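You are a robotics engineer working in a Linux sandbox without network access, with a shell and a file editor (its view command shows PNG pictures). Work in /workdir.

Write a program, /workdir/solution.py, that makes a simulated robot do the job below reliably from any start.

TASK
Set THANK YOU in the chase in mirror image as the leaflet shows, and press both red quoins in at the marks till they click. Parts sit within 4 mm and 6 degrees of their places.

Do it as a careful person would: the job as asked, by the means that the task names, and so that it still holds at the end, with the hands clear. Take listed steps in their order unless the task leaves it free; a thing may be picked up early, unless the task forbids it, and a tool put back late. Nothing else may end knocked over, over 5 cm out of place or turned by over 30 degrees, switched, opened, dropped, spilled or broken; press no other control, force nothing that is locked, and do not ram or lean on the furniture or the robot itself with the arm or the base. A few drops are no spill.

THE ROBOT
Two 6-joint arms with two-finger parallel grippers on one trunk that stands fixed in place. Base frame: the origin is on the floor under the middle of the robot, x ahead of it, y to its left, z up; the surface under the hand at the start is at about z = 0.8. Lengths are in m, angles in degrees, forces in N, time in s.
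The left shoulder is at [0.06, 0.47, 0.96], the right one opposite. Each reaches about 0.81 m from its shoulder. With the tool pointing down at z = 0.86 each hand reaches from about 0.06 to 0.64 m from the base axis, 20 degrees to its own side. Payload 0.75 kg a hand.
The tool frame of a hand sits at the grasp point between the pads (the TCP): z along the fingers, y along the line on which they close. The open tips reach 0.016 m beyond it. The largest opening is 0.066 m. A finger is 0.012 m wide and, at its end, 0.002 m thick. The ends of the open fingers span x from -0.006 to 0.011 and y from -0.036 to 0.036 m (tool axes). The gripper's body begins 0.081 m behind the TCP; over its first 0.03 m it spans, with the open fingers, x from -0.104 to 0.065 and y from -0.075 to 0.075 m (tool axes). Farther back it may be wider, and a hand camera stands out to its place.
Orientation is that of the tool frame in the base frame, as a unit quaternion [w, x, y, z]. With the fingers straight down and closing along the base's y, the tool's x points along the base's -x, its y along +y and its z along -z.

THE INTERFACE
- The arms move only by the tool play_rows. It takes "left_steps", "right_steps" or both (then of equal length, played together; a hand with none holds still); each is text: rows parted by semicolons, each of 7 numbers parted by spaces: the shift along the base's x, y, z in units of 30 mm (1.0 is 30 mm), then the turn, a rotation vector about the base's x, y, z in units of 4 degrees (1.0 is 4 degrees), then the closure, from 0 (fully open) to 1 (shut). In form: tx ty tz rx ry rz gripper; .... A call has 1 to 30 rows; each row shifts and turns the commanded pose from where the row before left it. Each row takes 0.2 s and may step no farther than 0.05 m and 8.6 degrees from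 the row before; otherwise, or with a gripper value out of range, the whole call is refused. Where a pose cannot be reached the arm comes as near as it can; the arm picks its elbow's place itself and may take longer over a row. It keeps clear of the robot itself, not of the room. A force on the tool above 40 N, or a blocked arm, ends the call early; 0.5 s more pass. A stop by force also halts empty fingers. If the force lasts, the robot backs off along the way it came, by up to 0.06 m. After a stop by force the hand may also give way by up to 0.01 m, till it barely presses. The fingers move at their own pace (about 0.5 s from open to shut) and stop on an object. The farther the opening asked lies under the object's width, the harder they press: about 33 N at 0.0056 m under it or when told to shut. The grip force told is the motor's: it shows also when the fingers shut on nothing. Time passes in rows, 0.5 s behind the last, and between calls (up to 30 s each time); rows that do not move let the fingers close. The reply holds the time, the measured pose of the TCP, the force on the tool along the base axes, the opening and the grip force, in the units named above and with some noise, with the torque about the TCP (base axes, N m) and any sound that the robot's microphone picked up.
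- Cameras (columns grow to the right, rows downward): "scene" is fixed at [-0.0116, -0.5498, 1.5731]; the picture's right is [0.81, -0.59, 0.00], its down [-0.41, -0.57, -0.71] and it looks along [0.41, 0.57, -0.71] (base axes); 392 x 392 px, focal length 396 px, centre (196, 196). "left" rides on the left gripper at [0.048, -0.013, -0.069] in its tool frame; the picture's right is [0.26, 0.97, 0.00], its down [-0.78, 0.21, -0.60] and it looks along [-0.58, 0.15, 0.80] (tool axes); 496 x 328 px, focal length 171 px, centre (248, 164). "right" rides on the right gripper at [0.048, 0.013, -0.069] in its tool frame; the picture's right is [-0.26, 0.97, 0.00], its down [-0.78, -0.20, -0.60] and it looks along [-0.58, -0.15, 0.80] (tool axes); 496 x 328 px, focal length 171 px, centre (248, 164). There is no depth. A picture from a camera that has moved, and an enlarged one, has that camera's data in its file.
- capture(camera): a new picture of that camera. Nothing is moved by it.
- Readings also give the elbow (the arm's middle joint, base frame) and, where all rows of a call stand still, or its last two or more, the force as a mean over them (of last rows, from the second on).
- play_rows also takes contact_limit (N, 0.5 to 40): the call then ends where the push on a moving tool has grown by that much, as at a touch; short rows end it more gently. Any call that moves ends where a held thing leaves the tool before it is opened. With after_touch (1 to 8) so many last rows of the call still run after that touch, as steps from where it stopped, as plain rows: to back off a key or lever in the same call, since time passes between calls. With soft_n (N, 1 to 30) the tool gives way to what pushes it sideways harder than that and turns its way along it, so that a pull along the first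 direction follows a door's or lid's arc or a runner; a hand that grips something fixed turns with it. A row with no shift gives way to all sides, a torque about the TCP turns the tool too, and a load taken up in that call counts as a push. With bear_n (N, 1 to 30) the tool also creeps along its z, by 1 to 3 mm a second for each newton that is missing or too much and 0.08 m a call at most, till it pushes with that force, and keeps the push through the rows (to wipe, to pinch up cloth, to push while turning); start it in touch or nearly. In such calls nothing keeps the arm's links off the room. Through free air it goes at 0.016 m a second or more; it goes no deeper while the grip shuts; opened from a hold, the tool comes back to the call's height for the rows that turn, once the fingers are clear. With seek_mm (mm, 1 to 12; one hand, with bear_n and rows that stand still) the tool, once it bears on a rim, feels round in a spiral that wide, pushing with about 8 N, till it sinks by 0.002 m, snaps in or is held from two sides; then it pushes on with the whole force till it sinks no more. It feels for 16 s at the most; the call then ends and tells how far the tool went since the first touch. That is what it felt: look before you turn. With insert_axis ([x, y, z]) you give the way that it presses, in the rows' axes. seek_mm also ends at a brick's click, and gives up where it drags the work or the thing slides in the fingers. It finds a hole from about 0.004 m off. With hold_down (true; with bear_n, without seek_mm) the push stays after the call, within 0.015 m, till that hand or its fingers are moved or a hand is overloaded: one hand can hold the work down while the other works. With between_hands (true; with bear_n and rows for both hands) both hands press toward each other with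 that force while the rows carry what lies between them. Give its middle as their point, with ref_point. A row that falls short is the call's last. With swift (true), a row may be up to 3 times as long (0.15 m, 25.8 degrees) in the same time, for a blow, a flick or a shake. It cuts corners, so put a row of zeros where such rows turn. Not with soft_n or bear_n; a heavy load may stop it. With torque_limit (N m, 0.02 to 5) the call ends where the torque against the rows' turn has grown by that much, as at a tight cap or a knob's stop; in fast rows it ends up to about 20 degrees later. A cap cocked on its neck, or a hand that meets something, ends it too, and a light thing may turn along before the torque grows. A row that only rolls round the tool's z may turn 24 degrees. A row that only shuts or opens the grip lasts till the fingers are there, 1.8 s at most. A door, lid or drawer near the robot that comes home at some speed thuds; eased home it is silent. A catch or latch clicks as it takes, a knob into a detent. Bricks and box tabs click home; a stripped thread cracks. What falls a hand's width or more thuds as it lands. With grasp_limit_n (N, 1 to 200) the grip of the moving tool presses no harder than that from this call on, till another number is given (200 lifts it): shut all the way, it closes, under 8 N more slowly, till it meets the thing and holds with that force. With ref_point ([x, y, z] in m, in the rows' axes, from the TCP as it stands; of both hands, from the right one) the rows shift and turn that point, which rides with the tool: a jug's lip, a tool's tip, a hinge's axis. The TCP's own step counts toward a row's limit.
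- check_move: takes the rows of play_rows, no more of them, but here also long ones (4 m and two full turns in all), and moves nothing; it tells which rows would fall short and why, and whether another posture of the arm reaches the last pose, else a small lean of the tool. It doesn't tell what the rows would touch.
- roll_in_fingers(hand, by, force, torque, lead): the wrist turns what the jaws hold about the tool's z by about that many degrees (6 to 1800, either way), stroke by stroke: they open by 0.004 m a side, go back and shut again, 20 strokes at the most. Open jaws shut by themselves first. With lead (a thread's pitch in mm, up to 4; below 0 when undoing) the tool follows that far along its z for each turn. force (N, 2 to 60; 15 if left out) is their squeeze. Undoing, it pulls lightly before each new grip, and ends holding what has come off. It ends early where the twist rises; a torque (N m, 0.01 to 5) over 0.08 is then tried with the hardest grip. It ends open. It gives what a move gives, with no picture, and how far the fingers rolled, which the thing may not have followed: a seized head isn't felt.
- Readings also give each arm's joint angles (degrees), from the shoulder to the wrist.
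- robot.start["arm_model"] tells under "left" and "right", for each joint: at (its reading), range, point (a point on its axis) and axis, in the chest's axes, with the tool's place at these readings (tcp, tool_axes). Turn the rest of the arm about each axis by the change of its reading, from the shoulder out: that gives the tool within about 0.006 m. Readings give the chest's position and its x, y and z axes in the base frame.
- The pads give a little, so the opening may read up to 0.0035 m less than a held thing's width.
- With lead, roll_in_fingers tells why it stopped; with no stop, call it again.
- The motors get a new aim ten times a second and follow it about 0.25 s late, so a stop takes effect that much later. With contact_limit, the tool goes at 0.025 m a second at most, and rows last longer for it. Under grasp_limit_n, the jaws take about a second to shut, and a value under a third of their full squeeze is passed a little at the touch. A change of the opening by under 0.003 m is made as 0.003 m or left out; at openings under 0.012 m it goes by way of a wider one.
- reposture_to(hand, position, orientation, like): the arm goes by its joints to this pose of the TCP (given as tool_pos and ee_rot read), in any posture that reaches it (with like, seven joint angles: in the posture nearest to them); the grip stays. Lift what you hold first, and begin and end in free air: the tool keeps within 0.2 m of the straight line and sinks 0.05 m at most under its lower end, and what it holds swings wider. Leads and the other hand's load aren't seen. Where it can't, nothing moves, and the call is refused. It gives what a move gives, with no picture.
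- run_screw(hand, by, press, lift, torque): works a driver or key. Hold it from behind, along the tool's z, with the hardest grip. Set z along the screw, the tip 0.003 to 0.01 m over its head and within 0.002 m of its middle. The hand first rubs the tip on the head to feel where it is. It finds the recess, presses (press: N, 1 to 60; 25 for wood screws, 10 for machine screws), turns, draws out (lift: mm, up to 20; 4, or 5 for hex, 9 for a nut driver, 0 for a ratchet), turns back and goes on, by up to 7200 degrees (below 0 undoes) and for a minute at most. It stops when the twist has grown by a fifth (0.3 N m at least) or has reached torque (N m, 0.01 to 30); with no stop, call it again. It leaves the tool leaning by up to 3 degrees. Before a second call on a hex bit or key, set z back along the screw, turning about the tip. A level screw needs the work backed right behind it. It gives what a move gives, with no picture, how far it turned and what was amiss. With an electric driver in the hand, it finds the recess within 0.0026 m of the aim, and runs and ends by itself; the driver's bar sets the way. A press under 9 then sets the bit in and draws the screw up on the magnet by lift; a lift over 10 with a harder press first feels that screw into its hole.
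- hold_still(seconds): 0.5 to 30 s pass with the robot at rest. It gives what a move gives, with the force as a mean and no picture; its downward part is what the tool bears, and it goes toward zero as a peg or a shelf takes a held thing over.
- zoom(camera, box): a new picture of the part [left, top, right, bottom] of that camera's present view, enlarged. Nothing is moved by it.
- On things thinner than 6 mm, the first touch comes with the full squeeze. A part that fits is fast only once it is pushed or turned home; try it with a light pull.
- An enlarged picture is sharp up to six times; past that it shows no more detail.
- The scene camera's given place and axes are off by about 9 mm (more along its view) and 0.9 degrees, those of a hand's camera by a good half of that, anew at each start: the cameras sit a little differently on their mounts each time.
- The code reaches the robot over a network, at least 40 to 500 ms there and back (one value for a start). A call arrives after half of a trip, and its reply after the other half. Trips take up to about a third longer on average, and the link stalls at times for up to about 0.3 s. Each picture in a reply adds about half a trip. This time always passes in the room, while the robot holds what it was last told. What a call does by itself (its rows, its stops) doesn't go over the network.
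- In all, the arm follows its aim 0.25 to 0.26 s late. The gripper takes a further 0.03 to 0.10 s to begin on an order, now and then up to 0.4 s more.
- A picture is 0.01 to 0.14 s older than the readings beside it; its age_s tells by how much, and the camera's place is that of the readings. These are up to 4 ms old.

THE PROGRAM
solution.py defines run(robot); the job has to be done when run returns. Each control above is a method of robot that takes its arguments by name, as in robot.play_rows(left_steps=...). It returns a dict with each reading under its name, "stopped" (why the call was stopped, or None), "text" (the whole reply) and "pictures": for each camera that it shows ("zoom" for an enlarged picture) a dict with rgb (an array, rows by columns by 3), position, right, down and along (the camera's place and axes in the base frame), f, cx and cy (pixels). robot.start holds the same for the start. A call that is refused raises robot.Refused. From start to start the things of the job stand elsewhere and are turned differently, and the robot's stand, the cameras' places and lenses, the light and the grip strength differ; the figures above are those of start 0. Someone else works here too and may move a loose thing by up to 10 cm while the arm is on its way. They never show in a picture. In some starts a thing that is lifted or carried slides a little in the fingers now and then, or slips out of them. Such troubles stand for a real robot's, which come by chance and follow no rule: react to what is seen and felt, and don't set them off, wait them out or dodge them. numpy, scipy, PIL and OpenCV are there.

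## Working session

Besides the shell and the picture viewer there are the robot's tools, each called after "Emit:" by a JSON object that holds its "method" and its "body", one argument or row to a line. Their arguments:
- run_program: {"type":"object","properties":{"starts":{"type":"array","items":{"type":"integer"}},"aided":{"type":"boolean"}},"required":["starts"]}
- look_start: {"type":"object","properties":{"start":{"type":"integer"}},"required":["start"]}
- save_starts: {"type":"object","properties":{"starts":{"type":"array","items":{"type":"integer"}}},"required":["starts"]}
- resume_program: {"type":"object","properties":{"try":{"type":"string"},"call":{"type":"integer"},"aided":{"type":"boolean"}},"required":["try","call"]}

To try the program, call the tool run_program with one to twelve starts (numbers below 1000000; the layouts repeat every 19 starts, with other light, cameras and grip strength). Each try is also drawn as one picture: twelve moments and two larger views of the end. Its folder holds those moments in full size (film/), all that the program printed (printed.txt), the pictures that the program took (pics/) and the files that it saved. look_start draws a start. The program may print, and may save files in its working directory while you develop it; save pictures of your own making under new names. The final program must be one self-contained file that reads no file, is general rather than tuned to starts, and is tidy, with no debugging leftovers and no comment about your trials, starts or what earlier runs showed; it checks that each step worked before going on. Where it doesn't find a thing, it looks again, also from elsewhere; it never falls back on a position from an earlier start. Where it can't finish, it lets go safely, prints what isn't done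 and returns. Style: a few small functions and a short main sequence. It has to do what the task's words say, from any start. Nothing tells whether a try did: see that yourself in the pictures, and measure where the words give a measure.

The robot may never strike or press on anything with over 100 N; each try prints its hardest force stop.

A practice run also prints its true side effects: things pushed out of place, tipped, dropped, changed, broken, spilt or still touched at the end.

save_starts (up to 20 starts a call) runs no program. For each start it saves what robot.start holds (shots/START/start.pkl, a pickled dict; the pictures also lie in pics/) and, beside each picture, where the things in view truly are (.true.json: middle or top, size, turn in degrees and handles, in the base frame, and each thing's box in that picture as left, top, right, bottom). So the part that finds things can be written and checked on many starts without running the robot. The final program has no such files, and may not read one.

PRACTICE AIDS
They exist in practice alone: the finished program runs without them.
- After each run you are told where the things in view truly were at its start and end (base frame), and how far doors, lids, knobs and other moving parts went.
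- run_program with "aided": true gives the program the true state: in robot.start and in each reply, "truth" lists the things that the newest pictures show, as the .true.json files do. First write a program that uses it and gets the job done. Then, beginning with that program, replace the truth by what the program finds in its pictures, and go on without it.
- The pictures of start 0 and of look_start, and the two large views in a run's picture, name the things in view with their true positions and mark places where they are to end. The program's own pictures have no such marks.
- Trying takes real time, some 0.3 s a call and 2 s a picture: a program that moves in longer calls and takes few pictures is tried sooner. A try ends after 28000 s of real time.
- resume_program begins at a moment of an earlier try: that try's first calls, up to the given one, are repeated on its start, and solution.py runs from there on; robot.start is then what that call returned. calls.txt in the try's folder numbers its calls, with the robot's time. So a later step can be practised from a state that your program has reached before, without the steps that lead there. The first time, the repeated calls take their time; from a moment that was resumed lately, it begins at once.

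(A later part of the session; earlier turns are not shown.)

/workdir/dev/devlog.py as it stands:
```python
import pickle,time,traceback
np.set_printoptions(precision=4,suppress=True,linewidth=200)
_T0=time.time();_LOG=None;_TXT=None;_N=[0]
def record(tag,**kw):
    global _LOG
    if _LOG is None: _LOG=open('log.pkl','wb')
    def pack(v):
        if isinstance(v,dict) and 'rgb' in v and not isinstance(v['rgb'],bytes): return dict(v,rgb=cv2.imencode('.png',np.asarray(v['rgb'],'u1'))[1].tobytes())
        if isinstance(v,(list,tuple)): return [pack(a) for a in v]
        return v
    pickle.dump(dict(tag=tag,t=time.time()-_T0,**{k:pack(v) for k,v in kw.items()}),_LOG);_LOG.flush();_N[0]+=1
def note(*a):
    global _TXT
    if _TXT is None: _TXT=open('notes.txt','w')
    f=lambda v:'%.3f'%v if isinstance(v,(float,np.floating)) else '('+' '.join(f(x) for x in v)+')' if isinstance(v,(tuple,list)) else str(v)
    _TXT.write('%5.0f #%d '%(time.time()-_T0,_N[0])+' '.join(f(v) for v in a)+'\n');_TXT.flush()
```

```bash
cd /workdir && ls -la . src dev && cat mk.sh && wc -l src/*.py dev/*.py
```

```text
.:
total 96
drwxr-xr-x  9 agent agent  4096 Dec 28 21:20 .
drwxr-xr-x 22 root  root   4096 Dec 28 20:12 ..
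drwxr-xr-x  2 agent agent  4096 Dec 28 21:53 dev
-rwxr-xr-x  1 agent agent   357 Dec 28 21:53 mk.sh
-rw-r--r--  1 agent agent   638 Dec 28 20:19 mont.py
drwxr-xr-x  2 agent agent  4096 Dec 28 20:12 pics
drwxr-xr-x 26 agent agent  4096 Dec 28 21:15 runs
drwxr-xr-x 21 agent agent  4096 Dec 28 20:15 shots
-rw-r--r--  1 agent agent   473 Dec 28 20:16 show.py
-rw-r--r--  1 agent agent 44583 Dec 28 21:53 solution.py
drwxr-xr-x  2 agent agent  4096 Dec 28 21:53 src
drwxr-xr-x  3 agent agent  4096 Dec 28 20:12 start0
drwxr-xr-x  2 agent agent  4096 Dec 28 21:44 tmp

dev:
total 164
drwxr-xr-x 2 agent agent 4096 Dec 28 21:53 .
drwxr-xr-x 9 agent agent 4096 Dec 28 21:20 ..
-rw-r--r-- 1 agent agent 1967 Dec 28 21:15 b2.py
-rw-r--r-- 1 agent agent 1427 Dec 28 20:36 base.py
-rw-r--r-- 1 agent agent 4883 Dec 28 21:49 boot.py
-rw-r--r-- 1 agent agent  908 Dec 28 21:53 devlog.py
-rw-r--r-- 1 agent agent 1108 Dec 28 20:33 e1.py
-rw-r--r-- 1 agent agent  627 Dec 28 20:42 e2.py
-rw-r--r-- 1 agent agent 2406 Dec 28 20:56 e3.py
-rw-r--r-- 1 agent agent  534 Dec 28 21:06 e4.py
-rw-r--r-- 1 agent agent 3000 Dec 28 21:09 e5.py
-rw-r--r-- 1 agent agent 1185 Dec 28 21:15 e6.py
-rw-r--r-- 1 agent agent 1481 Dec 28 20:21 kin.py
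-rw-r--r-- 1 agent agent  541 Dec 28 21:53 m1.py
lrwxrwxrwx 1 agent agent    7 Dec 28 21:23 runs -> ../runs
-rw-r--r-- 1 agent agent  786 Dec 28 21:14 sh.py
-rw-r--r-- 1 agent agent 3347 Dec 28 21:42 t_ba.py
-rw-r--r-- 1 agent agent  175 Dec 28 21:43 t_ba2.py
-rw-r--r-- 1 agent agent 3808 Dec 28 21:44 t_ba3.py
-rw-r--r-- 1 agent agent 1024 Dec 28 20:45 t_c.py
-rw-r--r-- 1 agent agent 1792 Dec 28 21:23 t_cal.py
-rw-r--r-- 1 agent agent 1652 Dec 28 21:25 t_cal2.py
-rw-r--r-- 1 agent agent  640 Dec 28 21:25 t_cal3.py
-rw-r--r-- 1 agent agent  823 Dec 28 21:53 t_cc.py
-rw-r--r-- 1 agent agent 1977 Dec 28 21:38 t_col.py
-rw-r--r-- 1 agent agent 1322 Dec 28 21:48 t_col2.py
-rw-r--r-- 1 agent agent 3642 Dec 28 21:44 t_dim.py
-rw-r--r-- 1 agent agent 1391 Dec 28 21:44 t_dim2.py
-rw-r--r-- 1 agent agent 2063 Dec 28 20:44 t_f.py
-rw-r--r-- 1 agent agent 1114 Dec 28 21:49 t_find.py
-rw-r--r-- 1 agent agent 2612 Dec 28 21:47 t_fing.py
-rw-r--r-- 1 agent agent 1784 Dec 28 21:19 t_g.py
-rw-r--r-- 1 agent agent  470 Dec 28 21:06 t_j.py
-rw-r--r-- 1 agent agent 1149 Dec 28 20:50 t_k.py
-rw-r--r-- 1 agent agent  949 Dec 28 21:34 t_lay.py
-rw-r--r-- 1 agent agent  866 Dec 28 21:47 t_leaf.py
-rw-r--r-- 1 agent agent  858 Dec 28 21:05 t_m.py
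-rw-r--r-- 1 agent agent  469 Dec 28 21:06 t_m2.py
-rw-r--r-- 1 agent agent  142 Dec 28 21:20 t_s.py
lrwxrwxrwx 1 agent agent    6 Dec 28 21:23 tmp -> ../tmp
-rw-r--r-- 1 agent agent 6612 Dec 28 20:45 vis0.py

src:
total 68
drwxr-xr-x 2 agent agent 4096 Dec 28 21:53 .
drwxr-xr-x 9 agent agent 4096 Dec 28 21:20 ..
-rw-r--r-- 1 agent agent 6871 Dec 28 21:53 arm.py
-rw-r--r-- 1 agent agent 7058 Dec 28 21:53 calib.py
-rw-r--r-- 1 agent agent 5100 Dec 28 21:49 find.py
-rw-r--r-- 1 agent agent 1434 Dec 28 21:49 geo.py
-rw-r--r-- 1 agent agent 5560 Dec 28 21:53 room.py
-rw-r--r-- 1 agent agent 6998 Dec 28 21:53 shapes.py
-rw-r--r-- 1 agent agent  782 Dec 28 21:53 survey.py
-rw-r--r-- 1 agent agent 9551 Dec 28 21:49 vision.py
#!/bin/bash
# mk.sh main.py : dev build (src modules + dev/devlog.py + the given main) -> solution.py
cd /workdir; M="geo shapes vision find arm room calib survey grasp form"
(cat src/geo.py dev/devlog.py; for f in $M; do [ $f != geo ] && [ -f src/$f.py ] && cat src/$f.py; done; cat "$@") | grep -v '#DEVIMPORT' > solution.py; python3 -c "import solution"
   129 src/arm.py
   129 src/calib.py
   100 src/find.py
    52 src/geo.py
   116 src/room.py
   144 src/shapes.py
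    19 src/survey.py
   170 src/vision.py
    32 dev/b2.py
    26 dev/base.py
    82 dev/boot.py
    16 dev/devlog.py
    25 dev/e1.py
    14 dev/e2.py
    46 dev/e3.py
    13 dev/e4.py
    50 dev/e5.py
    19 dev/e6.py
    30 dev/kin.py
    10 dev/m1.py
    13 dev/sh.py
    50 dev/t_ba.py
     5 dev/t_ba2.py
    57 dev/t_ba3.py
    17 dev/t_c.py
    33 dev/t_cal.py
    28 dev/t_cal2.py
    12 dev/t_cal3.py
    15 dev/t_cc.py
    36 dev/t_col.py
    21 dev/t_col2.py
    59 dev/t_dim.py
    24 dev/t_dim2.py
    39 dev/t_f.py
    16 dev/t_find.py
    37 dev/t_fing.py
    26 dev/t_g.py
     9 dev/t_j.py
    21 dev/t_k.py
    13 dev/t_lay.py
     7 dev/t_leaf.py
    14 dev/t_m.py
     9 dev/t_m2.py
     3 dev/t_s.py
   116 dev/vis0.py
  1902 total
```

```bash
cd /workdir && cat src/geo.py src/shapes.py dev/devlog.py
```

```text
import functools
import itertools

import cv2
import numpy as np
from numpy.linalg import inv, norm
from scipy.optimize import least_squares
from scipy.spatial.transform import Rotation

MM, DEG = 1e-3, np.pi / 180
TABLE, MAT = 0.8, 0.808
RNG = np.random.default_rng(0)


# ---------------------------------------------------------------- poses

def frame(R=np.eye(3), p=(0, 0, 0)):
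    """Pose(s) from rotation matrices and positions."""
    R, p = np.asarray(R), np.asarray(p)
    M = np.zeros(np.broadcast_shapes(R.shape[:-2], p.shape[:-1]) + (4, 4))
    M[..., :3, :3], M[..., :3, 3], M[..., 3, 3] = R, p, 1
    return M


def shift(x=0, y=0, z=0):
    return frame(p=(x, y, z))


def turn(axis, angle):
    """Pose(s) turned about "x", "y" or "z"."""
    i, j = {"x": (1, 2), "y": (2, 0), "z": (0, 1)}[axis]
    M = np.tile(np.eye(4), np.shape(angle) + (1, 1))
    M[..., i, i] = M[..., j, j] = np.cos(angle)
    M[..., j, i], M[..., i, j] = np.sin(angle), -np.sin(angle)
    return M


def twist(x):
    """Pose(s) from a shift and a rotation vector."""
    return frame(Rotation.from_rotvec(x[..., 3:]).as_matrix(), x[..., :3])


def untwist(M):
    return np.concatenate([M[..., :3, 3], Rotation.from_matrix(M[..., :3, :3]).as_rotvec()], -1)


def apply(M, points):
    return points @ np.swapaxes(M[..., :3, :3], -1, -2) + M[..., None, :3, 3]


def corners(lo, hi):
    return np.array(list(itertools.product(*zip(lo, hi))))
from geo import *  #DEVIMPORT


# ---------------------------------------------------------------- what the things look like

def arc(x, y, radius, start, end):
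    return [(x + radius * np.cos(a), y + radius * np.sin(a)) for a in np.linspace(start, end, 9) * DEG]


def mirrored(half):
    return half + [(-x, y) for x, y in half[::-1]]


def rectangle(x, y, a, b):
    return [(x - a, y - b), (x + a, y - b), (x + a, y + b), (x - a, y + b)]


GLYPHS = {  # block width and the outlines on its face, in mm
    "T": (25, [mirrored([(2.7, -15.1), (2.7, 9.7), (10.5, 9.7), (10.5, 15.1)])]),
    "H": (26, [mirrored([(5.6, -2.8), (5.6, -15.1), (11.1, -15.1), (11.1, 15.1), (5.6, 15.1), (5.6, 2.8)])]),
    "A": (28, [mirrored([(5, -9.3), (6.9, -15.1), (12.2, -15.1), (3.4, 15.1)]), [(0, 6.9), (3.5, -4), (-3.5, -4)]]),
    "N": (27, [[(-11.6, 15.1), (-6.1, 15.1), (-6.1, -5.2), (5.5, 15.1), (11.6, 15.1),
                (11.6, -15.1), (6.1, -15.1), (6.1, 5.2), (-5.5, -15.1), (-11.6, -15.1)]]),
    "K": (26, [[(11.1, 15.1), (11.1, -15.1), (5.5, -15.1), (5.5, -5.9), (2, -1.8), (-5.1, -15.1),
                (-11.1, -15.1), (-1.7, 3), (-11.1, 15.1), (-3.9, 15.1), (5.5, 3), (5.5, 15.1)]]),
    "Y": (27, [mirrored([(2.8, -15.1), (2.8, -2.4), (11.7, 15.1), (5.6, 15.1), (0.1, 4.2)])]),
    "O": (27, [arc(0, 3.55, r, 0, 180) + arc(0, -3.55, r, 180, 360) for r in (11.6, 6.1)]),
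    "U": (26, [[(-11.1, 15.1)] + arc(0, -4, 11.1, 180, 360) + [(11.1, 15.1), (5.6, 15.1)]
               + arc(0, -4, 5.6, 360, 180) + [(-5.6, 15.1)]]),
    "heart": (26, [mirrored([(0.1, -11.5)] + arc(5.5, 4.05, 5.65, -37, 168))]),
}
COLOURS = ("wood", "ink", "red", "blue", "pale", "brown", "steel", "iron", "paper", "mat")


class Shape:
    """A rigid thing as boxes, with points sampled on its edges and on its faces (sizes given in mm)."""

    def __init__(self, step):
        self.step, self.boxes = step, []
        self.edges = np.zeros((0, 4, 3))  # place, direction, the normals of both faces
        self.skin = np.zeros((0, 2, 3))  # place, normal
        self.colour = np.zeros(0, int)

    def edge(self, a, b, normal, other):
        a, b = np.array(a, float), np.array(b, float)
        count = int(norm(b - a) / self.step + 0.6)
        rows = [[(a + (b - a) * (i + 0.5) / count) * MM, (b - a) / norm(b - a), normal, other] for i in range(count)]
        self.edges = np.concatenate([self.edges, np.reshape(rows, (-1, 4, 3))])

    def face(self, lo, hi, normal, colour, step):
        counts = np.maximum(np.round(abs(np.array(hi) - lo) / step), 1)
        grid = itertools.product(*[a + (b - a) * (np.arange(n) + 0.5) / n for a, b, n in zip(lo, hi, counts)])
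        rows = np.array([[np.array(p) * MM, normal] for p in grid])
        self.skin = np.concatenate([self.skin, rows])
        self.colour = np.r_[self.colour, [COLOURS.index(colour)] * len(rows)]

    def box(self, lo, hi, colour):
        ends, axes = np.array([lo, hi], float), np.eye(3)
        self.boxes.append(ends * MM)
        for i, a in itertools.product(range(3), (0, 1)):
            side, j = ends.copy(), (i + 1) % 3
            side[:, i] = ends[a, i]
            self.face(*side, axes[i] * (2 * a - 1), colour, self.step * (1.2 if (i, a) == (2, 1) else 2))
            for b in (0, 1):
                side[:, j] = ends[b, j]
                self.edge(*side, axes[i] * (2 * a - 1), axes[j] * (2 * b - 1))
        return self

    def hull(self):
        return np.concatenate([corners(*box) for box in self.boxes])

    def middle(self):
        return (self.hull.min(0) + self.hull.max(0)) / 2

    def lever(self):
        """The shifts and turns that move the thing's outline by about one unit."""
        squares = self.edges[:, 0].var(0)
        return np.r_[1, 1, 1, 0.8 / np.sqrt(squares.sum() - squares)]

    def pattern(self, outlines, z, colour):
        """Outlines drawn on the top face."""
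        up, inside = (0, 0, 1), np.zeros(len(self.skin), bool)
        for outline in outlines:
            for a, b in zip(outline, outline[1:] + outline[:1]):
                self.edge((*a, z), (*b, z), up, up)
            inside ^= [cv2.pointPolygonTest(np.float32(outline), tuple(p / MM), False) > 0 for p in self.skin[:, 0, :2]]
        top = self.skin[:, 1, 2] > 0.5
        self.colour[inside & top], self.skin[top, 0, 2] = COLOURS.index(colour), z * MM
        return self


BODY, FLOOR = 20.5, 8


def solid(length, width, height, colour, step):
    return Shape(step).box((-length / 2, -width / 2, 0), (length / 2, width / 2, height), colour)


def chase_shape():
    shape, up = Shape(7), (0, 0, 1)
    for lo, hi in [((-92, -89.5), (92, -77.5)), ((-92, 77.5), (92, 89.5)),
                   ((-92, -77.5), (-80, 77.5)), ((80, -77.5), (92, 77.5))]:
        shape.boxes.append(np.array([(*lo, 0), (*hi, 18)]) * MM)
        shape.face((*lo, 18), (*hi, 18), up, "iron", 9)
    shape.pattern([rectangle(0, 0, 92, 89.5), rectangle(0, 0, 80, 77.5)], 18, "iron")
    shape.boxes.append(np.array([(-80, -77.5, 0), (80, 77.5, FLOOR)]) * MM)
    for x in (-34, 34):
        shape.face((x - 20, -85.5, 18), (x + 20, -81.5, 18), up, "iron", 2.7)
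    return shape.pattern([rectangle(x, -83.5, 20, 3) for x in (-34, 34)], 18, "red")


def leaflet_shape():
    """The lower part of the leaflet's face, with its foot along x."""
    shape, up = Shape(8), (0, 0, 1)
    shape.boxes.append(np.array([(-215, 0, -100), (215, 300, 0)]) * MM)
    shape.face((-205, 2, 0), (205, 26, 0), up, "paper", 12)
    shape.face((-205, -7, 4), (205, -7, 4), up, "wood", 12)
    for a, b in [((-210, 0), (210, 0)), ((-210, 0), (-210, 90)), ((210, 0), (210, 90))]:
        shape.edge((*a, 0), (*b, 0), up, up)
    return shape


def fingers_shape():
    """The outline of the open fingers as their camera sees it, in the tool's axes."""
    shape, seen = Shape(3), (0.45, 0, -0.9)
    for side in (-1, 1):
        for ends in [((8.5, 35.3, 15), (14.3, 48.5, -14)), ((7.4, 33.2, 16), (-0.4, 33.2, 16)), ((-1.8, 33.3, 15), (-12, 36, -14))]:
            shape.edge(*np.multiply(ends, (1, side, 1)), seen, seen)
        shape.face((0, side * 34, -10), (7, side * 34, 13), seen, "iron", 3)
    shape.boxes.append(np.array([(-12, -48, -14), (14, 48, 16)]) * MM)
    return shape


SHAPES = {name: solid(width, 34, BODY, "wood", 3).pattern(outlines, 22.5, "red" if name == "heart" else "ink")
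          for name, (width, outlines) in GLYPHS.items()}
SHAPES.update(
    side=solid(154, 13, 18, "brown", 4.5), spacer=solid(132, 10, 18, "pale", 4.5), blue=solid(132, 13, 18, "blue", 4.5),
    border=solid(132, 13, BODY, "wood", 4.5).pattern(
        [[(x - 4.8, 0), (x, -4.8), (x + 4.8, 0), (x, 4.8)] for x in range(-60, 61, 12)], 22.3, "ink"),
    quoin=solid(50, 14.5, 15.3, "steel", 3).box((-14.7, -5.4, 15.3), (14.7, 5.4, 34.3), "red"),
    block=solid(26.5, 34, 21.5, "wood", 3), chase=chase_shape(), leaflet=leaflet_shape(), fingers=fingers_shape())
import pickle,time,traceback
np.set_printoptions(precision=4,suppress=True,linewidth=200)
_T0=time.time();_LOG=None;_TXT=None;_N=[0]
def record(tag,**kw):
    global _LOG
    if _LOG is None: _LOG=open('log.pkl','wb')
    def pack(v):
        if isinstance(v,dict) and 'rgb' in v and not isinstance(v['rgb'],bytes): return dict(v,rgb=cv2.imencode('.png',np.asarray(v['rgb'],'u1'))[1].tobytes())
        if isinstance(v,(list,tuple)): return [pack(a) for a in v]
        return v
    pickle.dump(dict(tag=tag,t=time.time()-_T0,**{k:pack(v) for k,v in kw.items()}),_LOG);_LOG.flush();_N[0]+=1
def note(*a):
    global _TXT
    if _TXT is None: _TXT=open('notes.txt','w')
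    f=lambda v:'%.3f'%v if isinstance(v,(float,np.floating)) else '('+' '.join(f(x) for x in v)+')' if isinstance(v,(tuple,list)) else str(v)
    _TXT.write('%5.0f #%d '%(time.time()-_T0,_N[0])+' '.join(f(v) for v in a)+'\n');_TXT.flush()
```

```bash
cd /workdir && cat src/vision.py src/find.py
```

```text
from shapes import *  #DEVIMPORT


# ---------------------------------------------------------------- matching shapes to pictures

def ramp(x, zero, one):
    return np.clip((x - zero) / (one - zero), 0, 1)


def colour_maps(log):
    """How well each pixel fits each of COLOURS, from -1 to 1."""
    rg, gb, light = log[..., 0] - log[..., 1], log[..., 1] - log[..., 2], log[..., 1]
    yellow = np.exp(light / 2) * (1 - np.exp(-gb))
    grey = ramp(abs(rg), 0.2, 0.08) * ramp(abs(gb), 0.3, 0.15)
    maps = [ramp(rg, -0.02, 0.06) * ramp(rg - gb, 0.3, 0.15) * ramp(yellow, 1.2, 2.4) * (0.6 + 0.4 * ramp(rg + gb, 0.45, 0.6)),
            ramp(yellow, 2.6, 1.2) * ramp(rg, -0.08, -0.02) * ramp(rg, 0.5, 0.35),
            ramp(rg - gb, 0.08, 0.25) * ramp(rg, 0.15, 0.3),
            ramp(rg + gb, -0.25, -0.45),
            ramp(rg, -0.03, 0.01) * ramp(rg, 0.17, 0.11) * ramp(light, 4.2, 5.2),
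            ramp(rg, 0.05, 0.15) * ramp(abs(rg - gb), 0.15, 0.07) * ramp(light, 5.2, 4.8),
            0.3 + 0.4 * grey,
            grey * ramp(light, 5, 4.5),
            ramp(abs(rg) + abs(gb), 0.2, 0.12) * ramp(light, 4.7, 5.1),
            ramp(rg, 0.01, -0.03) * ramp(gb, -0.05, 0.02)]
    return np.stack(maps, -1) * 2 - 1


def hidden(eye, points, boxes, margin=0.3 * MM):
    """Which points have one of the boxes between them and the eye."""
    ray = points - eye
    ray[abs(ray) < 1e-9] = 1e-9
    ends = (np.array(boxes)[:, :, None] + [[[margin]], [[-margin]]] - eye) / ray
    enter, leave = ends.min(1).max(-1), ends.max(1).min(-1)
    return ((enter < leave) & (enter < 1) & (leave > 0)).any(0)


class View:
    """A picture, its camera's pose and the evidence for edges and colours in it."""

    def __init__(self, picture, camera, free=None, balance=0):
        self.camera, self.f = camera, picture["f"]
        self.rgb = picture["rgb"]  #DEV
        self.centre = np.array([picture["cx"], picture["cy"]]) - 0.5
        self.log = np.log(cv2.GaussianBlur(np.float32(picture["rgb"]), (0, 0), 0.8) + 12) - np.float32(balance)
        self.free = np.ones(self.log.shape[:2], np.float32) if free is None else free
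        self.blurred = {}

    def evidence(self, blur):
        """Per pixel: the edges' doubled angle as a vector, whether the view is free, and the colours."""
        level = round(2 * np.log2(max(blur, 0.7)))
        if None not in self.blurred:
            dx, dy = (cv2.Sobel(self.log, cv2.CV_32F, *d) / 8 for d in ((1, 0), (0, 1)))
            xx, xy, yy = (dx * dx).mean(2), (dx * dy).mean(2), (dy * dy).mean(2)
            peak = cv2.dilate(xx + yy, np.ones((3, 3))) + 0.015 ** 2
            maps = np.dstack([(yy - xx) / peak, -2 * xy / peak, np.ones_like(xx), colour_maps(self.log)])
            self.blurred[None] = maps * self.free[..., None]
        if level not in self.blurred:
            sigma = 2 ** (level / 2)
            maps = cv2.GaussianBlur(self.blurred[None], (0, 0), sigma)
            maps[..., :2] *= np.hypot(1, sigma / 1.1)
            maps[..., :2] /= np.maximum(norm(maps[..., :2], axis=2, keepdims=True), 1)
            self.blurred[level] = np.pad(maps, ((1, 1), (1, 1), (0, 0)))
        return self.blurred[level]

    def pixels(self, points):
        return self.f * points[..., :2] / np.maximum(points[..., 2:], MM) + self.centre

    def project(self, poses, points):
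        """Columns, rows and depths of the points for each pose."""
        K = np.array([[self.f, 0, self.centre[0]], [0, self.f, self.centre[1]], [0, 0, 1]])
        P = np.float32(K @ (inv(self.camera) @ poses)[:, :3]).reshape(-1, 4)
        u, v, depth = (P @ np.float32(np.c_[points, np.ones(len(points))].T)).reshape(len(poses), 3, -1).swapaxes(0, 1)
        depth = np.maximum(depth, np.float32(MM))
        return u / depth, v / depth, depth

    def facing(self, poses, points, normals):
        """The cosine between each normal and the way to the camera."""
        eye = np.float32(np.einsum("kij,ki->kj", poses[:, :3, :3], self.camera[:3, 3] - poses[:, :3, 3]))
        return (eye @ np.float32(normals.T) - np.float32((points * normals).sum(1))) / norm(eye, axis=1, keepdims=True)

    def score(self, shape, poses, blur, every=1):
        """For each pose: the summed evidence of edges, the edges in view, and the same for colours."""
        maps = self.evidence(blur * self.f / np.median(norm(poses[:, :3, 3] - self.camera[:3, 3], axis=1)))
        height, width, depth = maps.shape
        flat = maps.ravel()

        def index(u, v):
            return (np.int32(np.clip(v + 1.5, 0, height - 1)) * width + np.int32(np.clip(u + 1.5, 0, width - 1))) * depth

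        P, D, A, B = shape.edges[::every].swapaxes(0, 1)
        (u, v, z), (u2, v2, _) = self.project(poses, P), self.project(poses, P + D * MM)
        du, dv, at = u2 - u, v2 - v, index(u, v)
        length = np.sqrt(du * du + dv * dv) + 1e-6
        a, b = self.facing(poses, P, A), self.facing(poses, P, B)
        weight = np.minimum(length * z / (self.f * MM), 1) * (np.maximum(a, b) > 0)
        weight *= np.where(np.minimum(a, b) > 0, np.minimum(np.minimum(a, b) * 4, 1), 1)
        along = (flat[at] * (du * du - dv * dv) + flat[at + 1] * 2 * du * dv) / length ** 2
        S, N = shape.skin[::every].swapaxes(0, 1)
        spot, area = index(*self.project(poses, S)[:2]), np.clip(self.facing(poses, S, N), 0, 1)
        return every * np.array([(weight * along).sum(1), (weight * flat[at + 2]).sum(1),
                                 (area * flat[spot + 3 + shape.colour[::every]]).sum(1), (area * flat[spot + 2]).sum(1)])

    def sample(self, image, uv):
        uv = np.float32(uv)
        return cv2.remap(image, uv[..., 0], uv[..., 1], cv2.INTER_LINEAR, borderMode=cv2.BORDER_CONSTANT)

    def nearest_edges(self, uv, normal, reach):
        """How far along each normal the picture has an edge, and how strong it is."""
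        steps = np.arange(-reach - 1, reach + 1.01, 0.5)
        line = uv[:, None] + steps[:, None] * normal[:, None]
        sideways = normal[:, None, ::-1] * [1, -1]
        profile = sum(self.sample(self.log, line + k * sideways) for k in (-1.5, 0, 1.5)) / 3
        slope = norm(profile[:, 2:] - profile[:, :-2], axis=2) * (self.sample(self.free, line)[:, 1:-1] > 0.99)
        before, here, after, steps = slope[:, :-2], slope[:, 1:-1], slope[:, 2:], steps[2:-2]
        worth = (here >= before) * (here > after) * np.minimum(here, 0.12) * np.exp(-(steps / reach) ** 2)
        best = np.arange(len(uv)), worth.argmax(1)
        bend = np.minimum(before[best] - 2 * here[best] + after[best], -1e-6)
        return steps[best[1]] + 0.25 * (before[best] - after[best]) / bend, here[best] * (worth[best] > 0)

    def matches(self, shape, pose, reach):
        """The shape's visible edge points with the picture's lines near them, as rows of linear equations."""
        M = inv(self.camera) @ pose
        eye, (P, D, A, B) = inv(M)[:3, 3], shape.edges.swapaxes(0, 1)
        a, b = (((eye - P) * N).sum(1) / norm(eye - P, axis=1) for N in (A, B))
        ok = (np.maximum(a, b) > 0) & (abs(np.minimum(a, b)) > 0.1) & (apply(M, P)[:, 2] > 0.02)
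        ok[np.argmax(a)] = True
        P, D = P[ok], D[ok]
        seen = apply(M, P)
        uv, scale = self.pixels(seen), self.f / max(np.median(seen[:, 2]), 0.02)
        normal = (self.pixels(apply(M, P + D * MM)) - uv)[:, ::-1] * [1, -1]
        normal /= norm(normal, axis=1, keepdims=True) + 1e-9
        reach = np.clip(round(reach * scale), 2, 12)
        error, strength = self.nearest_edges(uv, normal, reach)
        slope = np.c_[normal, -(normal * (uv - self.centre)).sum(1) / self.f] * self.f / np.maximum(seen[:, 2:], MM)
        slope, noise = slope @ M[:3, :3], max(1, self.f / 300)
        return np.c_[slope, np.cross(P, slope), error, ramp(strength, 0.015, 0.05) / noise ** 2, np.full(len(P), reach / 3)]


def merit(views, shape, poses, blur, every=1):
    edge, edges, colour, skin = sum(view.score(shape, poses, blur, every) for view in views)
    return edge - 0.25 * edges + 0.5 * (colour - 0.4 * skin)


def jiggled(shape, poses, spread, count):
    """Random poses round each of the given ones, which come first."""
    x = RNG.normal(size=(len(poses), count, 6)) * spread * (np.arange(count) > 0)[:, None]
    return poses[:, None] @ shift(*shape.middle) @ twist(x.reshape(-1, 6)).reshape(-1, count, 4, 4) @ shift(*-shape.middle)


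def climb(views, shape, poses, blurs, count=40, every=3, free=1, cost=lambda poses: 0):
    """Random search from each pose, coarse to fine."""
    for blur in np.array(blurs) * MM:
        tries = jiggled(shape, poses, 0.7 * blur * shape.lever * free, count)
        flat = tries.reshape(-1, 4, 4)
        merits = (merit(views, shape, flat, blur, every) - cost(flat)).reshape(-1, count)
        poses = tries[np.arange(len(poses)), merits.argmax(1)]
    return poses, merits.max(1)


def refine(views, shape, pose, sigma, reaches=(2, 1.5, 1)):
    """The pose that fits the edges best, held to the given one by sigma, and how firmly the edges fix it."""
    start, prior = pose, np.diag(np.asarray(sigma) ** -2.0)
    for reach in reaches:
        rows = np.concatenate([view.matches(shape, pose, reach * MM) for view in views])
        J, (error, trust, scale), x = rows[:, :6], rows[:, 6:].T, np.zeros(6)
        for _ in range(5):
            weighted = J.T * trust / (1 + ((error - J @ x) / scale) ** 2) ** 2
            x = np.linalg.solve(weighted @ J + prior, weighted @ error - prior @ untwist(inv(start) @ pose))
        pose = pose @ twist(x)
    return pose, weighted @ J
from vision import *  #DEVIMPORT


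# ---------------------------------------------------------------- finding loose parts

QUARTERS = frame(Rotation.create_group("O").as_matrix())


def lowest(shape, poses):
    return apply(poses, shape.hull)[..., 2].min(-1)


def middles(shape, poses):
    return apply(poses, shape.middle[None])[..., 0, :]


def seated(shape, poses, height):
    poses = poses.copy()
    poses[..., 2, 3] += height - lowest(shape, poses)
    return poses


def distinct(shape, poses, merits, count, apart):
    """The best poses that stand apart from each other."""
    order, places, kept = np.argsort(-merits)[:2000], middles(shape, poses), []
    while len(order) and len(kept) < count:
        kept.append(order[0])
        order = order[norm(((places[order] - places[order[0]]) @ poses[order[0], :3, :3]) / apart, axis=1) > 1]
    return poses[kept]


def settle(views, shape, poses, blurs=(2.8, 2, 2, 1.4), keep=99):
    """Improves poses of a part that rests on the table or a mat; gives (merit, pose) for the best ones."""
    def afloat(poses):
        return len(views) * (np.maximum(abs(lowest(shape, poses) - 0.804) / MM - 6, 0)) ** 2

    poses, merits = climb(views, shape, poses, blurs, cost=afloat)
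    poses = np.array([refine(views, shape, pose, 3 * MM * shape.lever)[0] for pose in poses[np.argsort(-merits)[:keep]]])
    return list(zip(merit(views, shape, poses, MM) - afloat(poses), poses))


def scan(views, shape, spots, count, tries=20000):
    """Likely poses of a shape whose middle is over one of the spots."""
    height = abs(QUARTERS[:, 2, :3]) @ np.ptp(shape.hull, axis=0)
    rests = QUARTERS[(height < 0.04) & (QUARTERS[:, 2, 2] > -0.5)]
    poses = turn("z", RNG.uniform(0, 2 * np.pi, tries)) @ rests[RNG.integers(len(rests), size=tries)] @ shift(*-shape.middle)
    poses = jiggled(shape, poses, RNG.uniform(0, 3 * MM, (tries, 1, 1)) * shape.lever, 2)[:, 1]
    poses[:, :2, 3] += spots[RNG.integers(len(spots), size=tries)]
    poses = seated(shape, poses, RNG.uniform(TABLE, MAT + 2 * MM, tries))
    merits = np.concatenate([merit(views, shape, part, 2.8 * MM, 5) for part in np.array_split(poses, 20)])
    return distinct(shape, poses, merits, count, np.ptp(shape.hull, axis=0) * 0.4)


def spots_of(views, colour, lo, hi):
    """Places between lo and hi where the views show that colour and edges."""
    grid = np.mgrid[lo[0]:hi[0]:4 * MM, lo[1]:hi[1]:4 * MM, 0.82:0.821].reshape(3, -1).T
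    total = 0
    for view in views:
        maps = view.evidence(4 * MM * view.f / (view.camera[2, 3] - TABLE))
        busy = cv2.GaussianBlur(norm(view.blurred[None][..., :2], axis=2), (0, 0), 7 * MM * view.f / (view.camera[2, 3] - TABLE))
        maps = maps[1:-1, 1:-1]
        total += view.sample(np.dstack([(maps[..., 3 + COLOURS.index(colour)] + maps[..., 2]) * busy, maps[..., 2]]),
                             view.pixels(apply(inv(view.camera), grid))[None])[0]
    worth = total[:, 0] / (total[:, 1] + 0.5)
    return grid[worth >= np.percentile(worth, 82 if colour == "wood" else 92), :2]


def reread(views, kinds, shape, pose, tries=10):
    """The readings of a found thing as each of the kinds, with any of its faces up."""
    options = []
    for kind in kinds:
        poses = pose @ shift(*shape.middle) @ QUARTERS @ shift(*-SHAPES[kind].middle)
        options += [(m, kind, p) for m, p in zip(merit(views, SHAPES[kind], poses, 2 * MM, 2), poses)]
    options = sorted(options, key=lambda option: -option[0])[:tries]
    return [(m, kind, p) for kind in {o[1] for o in options}
            for m, p in settle(views, SHAPES[kind], np.array([o[2] for o in options if o[1] == kind]), (2, 1.4), 1)]


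def overlap(kind, pose, other, place):
    inner = (SHAPES[kind].skin[:, 0] - SHAPES[kind].middle) * 0.8 + SHAPES[kind].middle
    local = apply(inv(place) @ pose, inner)
    return np.any([((local > lo) & (local < hi)).all(1) for lo, hi in SHAPES[other].boxes], 0).mean() > 0.08


def find_parts(views, wanted, lo, hi):
    """The best reading of the views as the wanted kinds of parts, as (kind, pose, merit)."""
    readings, glyphs = [], sorted(set(wanted) & set(GLYPHS))
    for kind in sorted(set(wanted) - set(GLYPHS)) + ["block"] * bool(glyphs):
        shape = SHAPES[kind]
        spots = spots_of(views, "red" if kind == "quoin" else COLOURS[shape.colour[0]], lo, hi)
        sites = settle(views, shape, scan(views, shape, spots, 40 if kind == "block" else 12))
        merits, poses = map(np.array, zip(*sites))
        count = sum(k in glyphs for k in wanted) + 4 if kind == "block" else wanted.count(kind) + 1
        for pose in distinct(shape, poses, merits, count, np.ptp(shape.hull, axis=0) * 0.5):
            readings += reread(views, glyphs if kind == "block" else [kind], shape, pose, 10 if kind == "block" else 4)
    found = []
    for worth, kind, pose in sorted(readings, key=lambda reading: -reading[0]):
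        if sum(k == kind for k, _, _ in found) < wanted.count(kind) and not any(overlap(kind, pose, k, p) for k, p, _ in found):
            found.append((kind, pose, worth))
    return found
```

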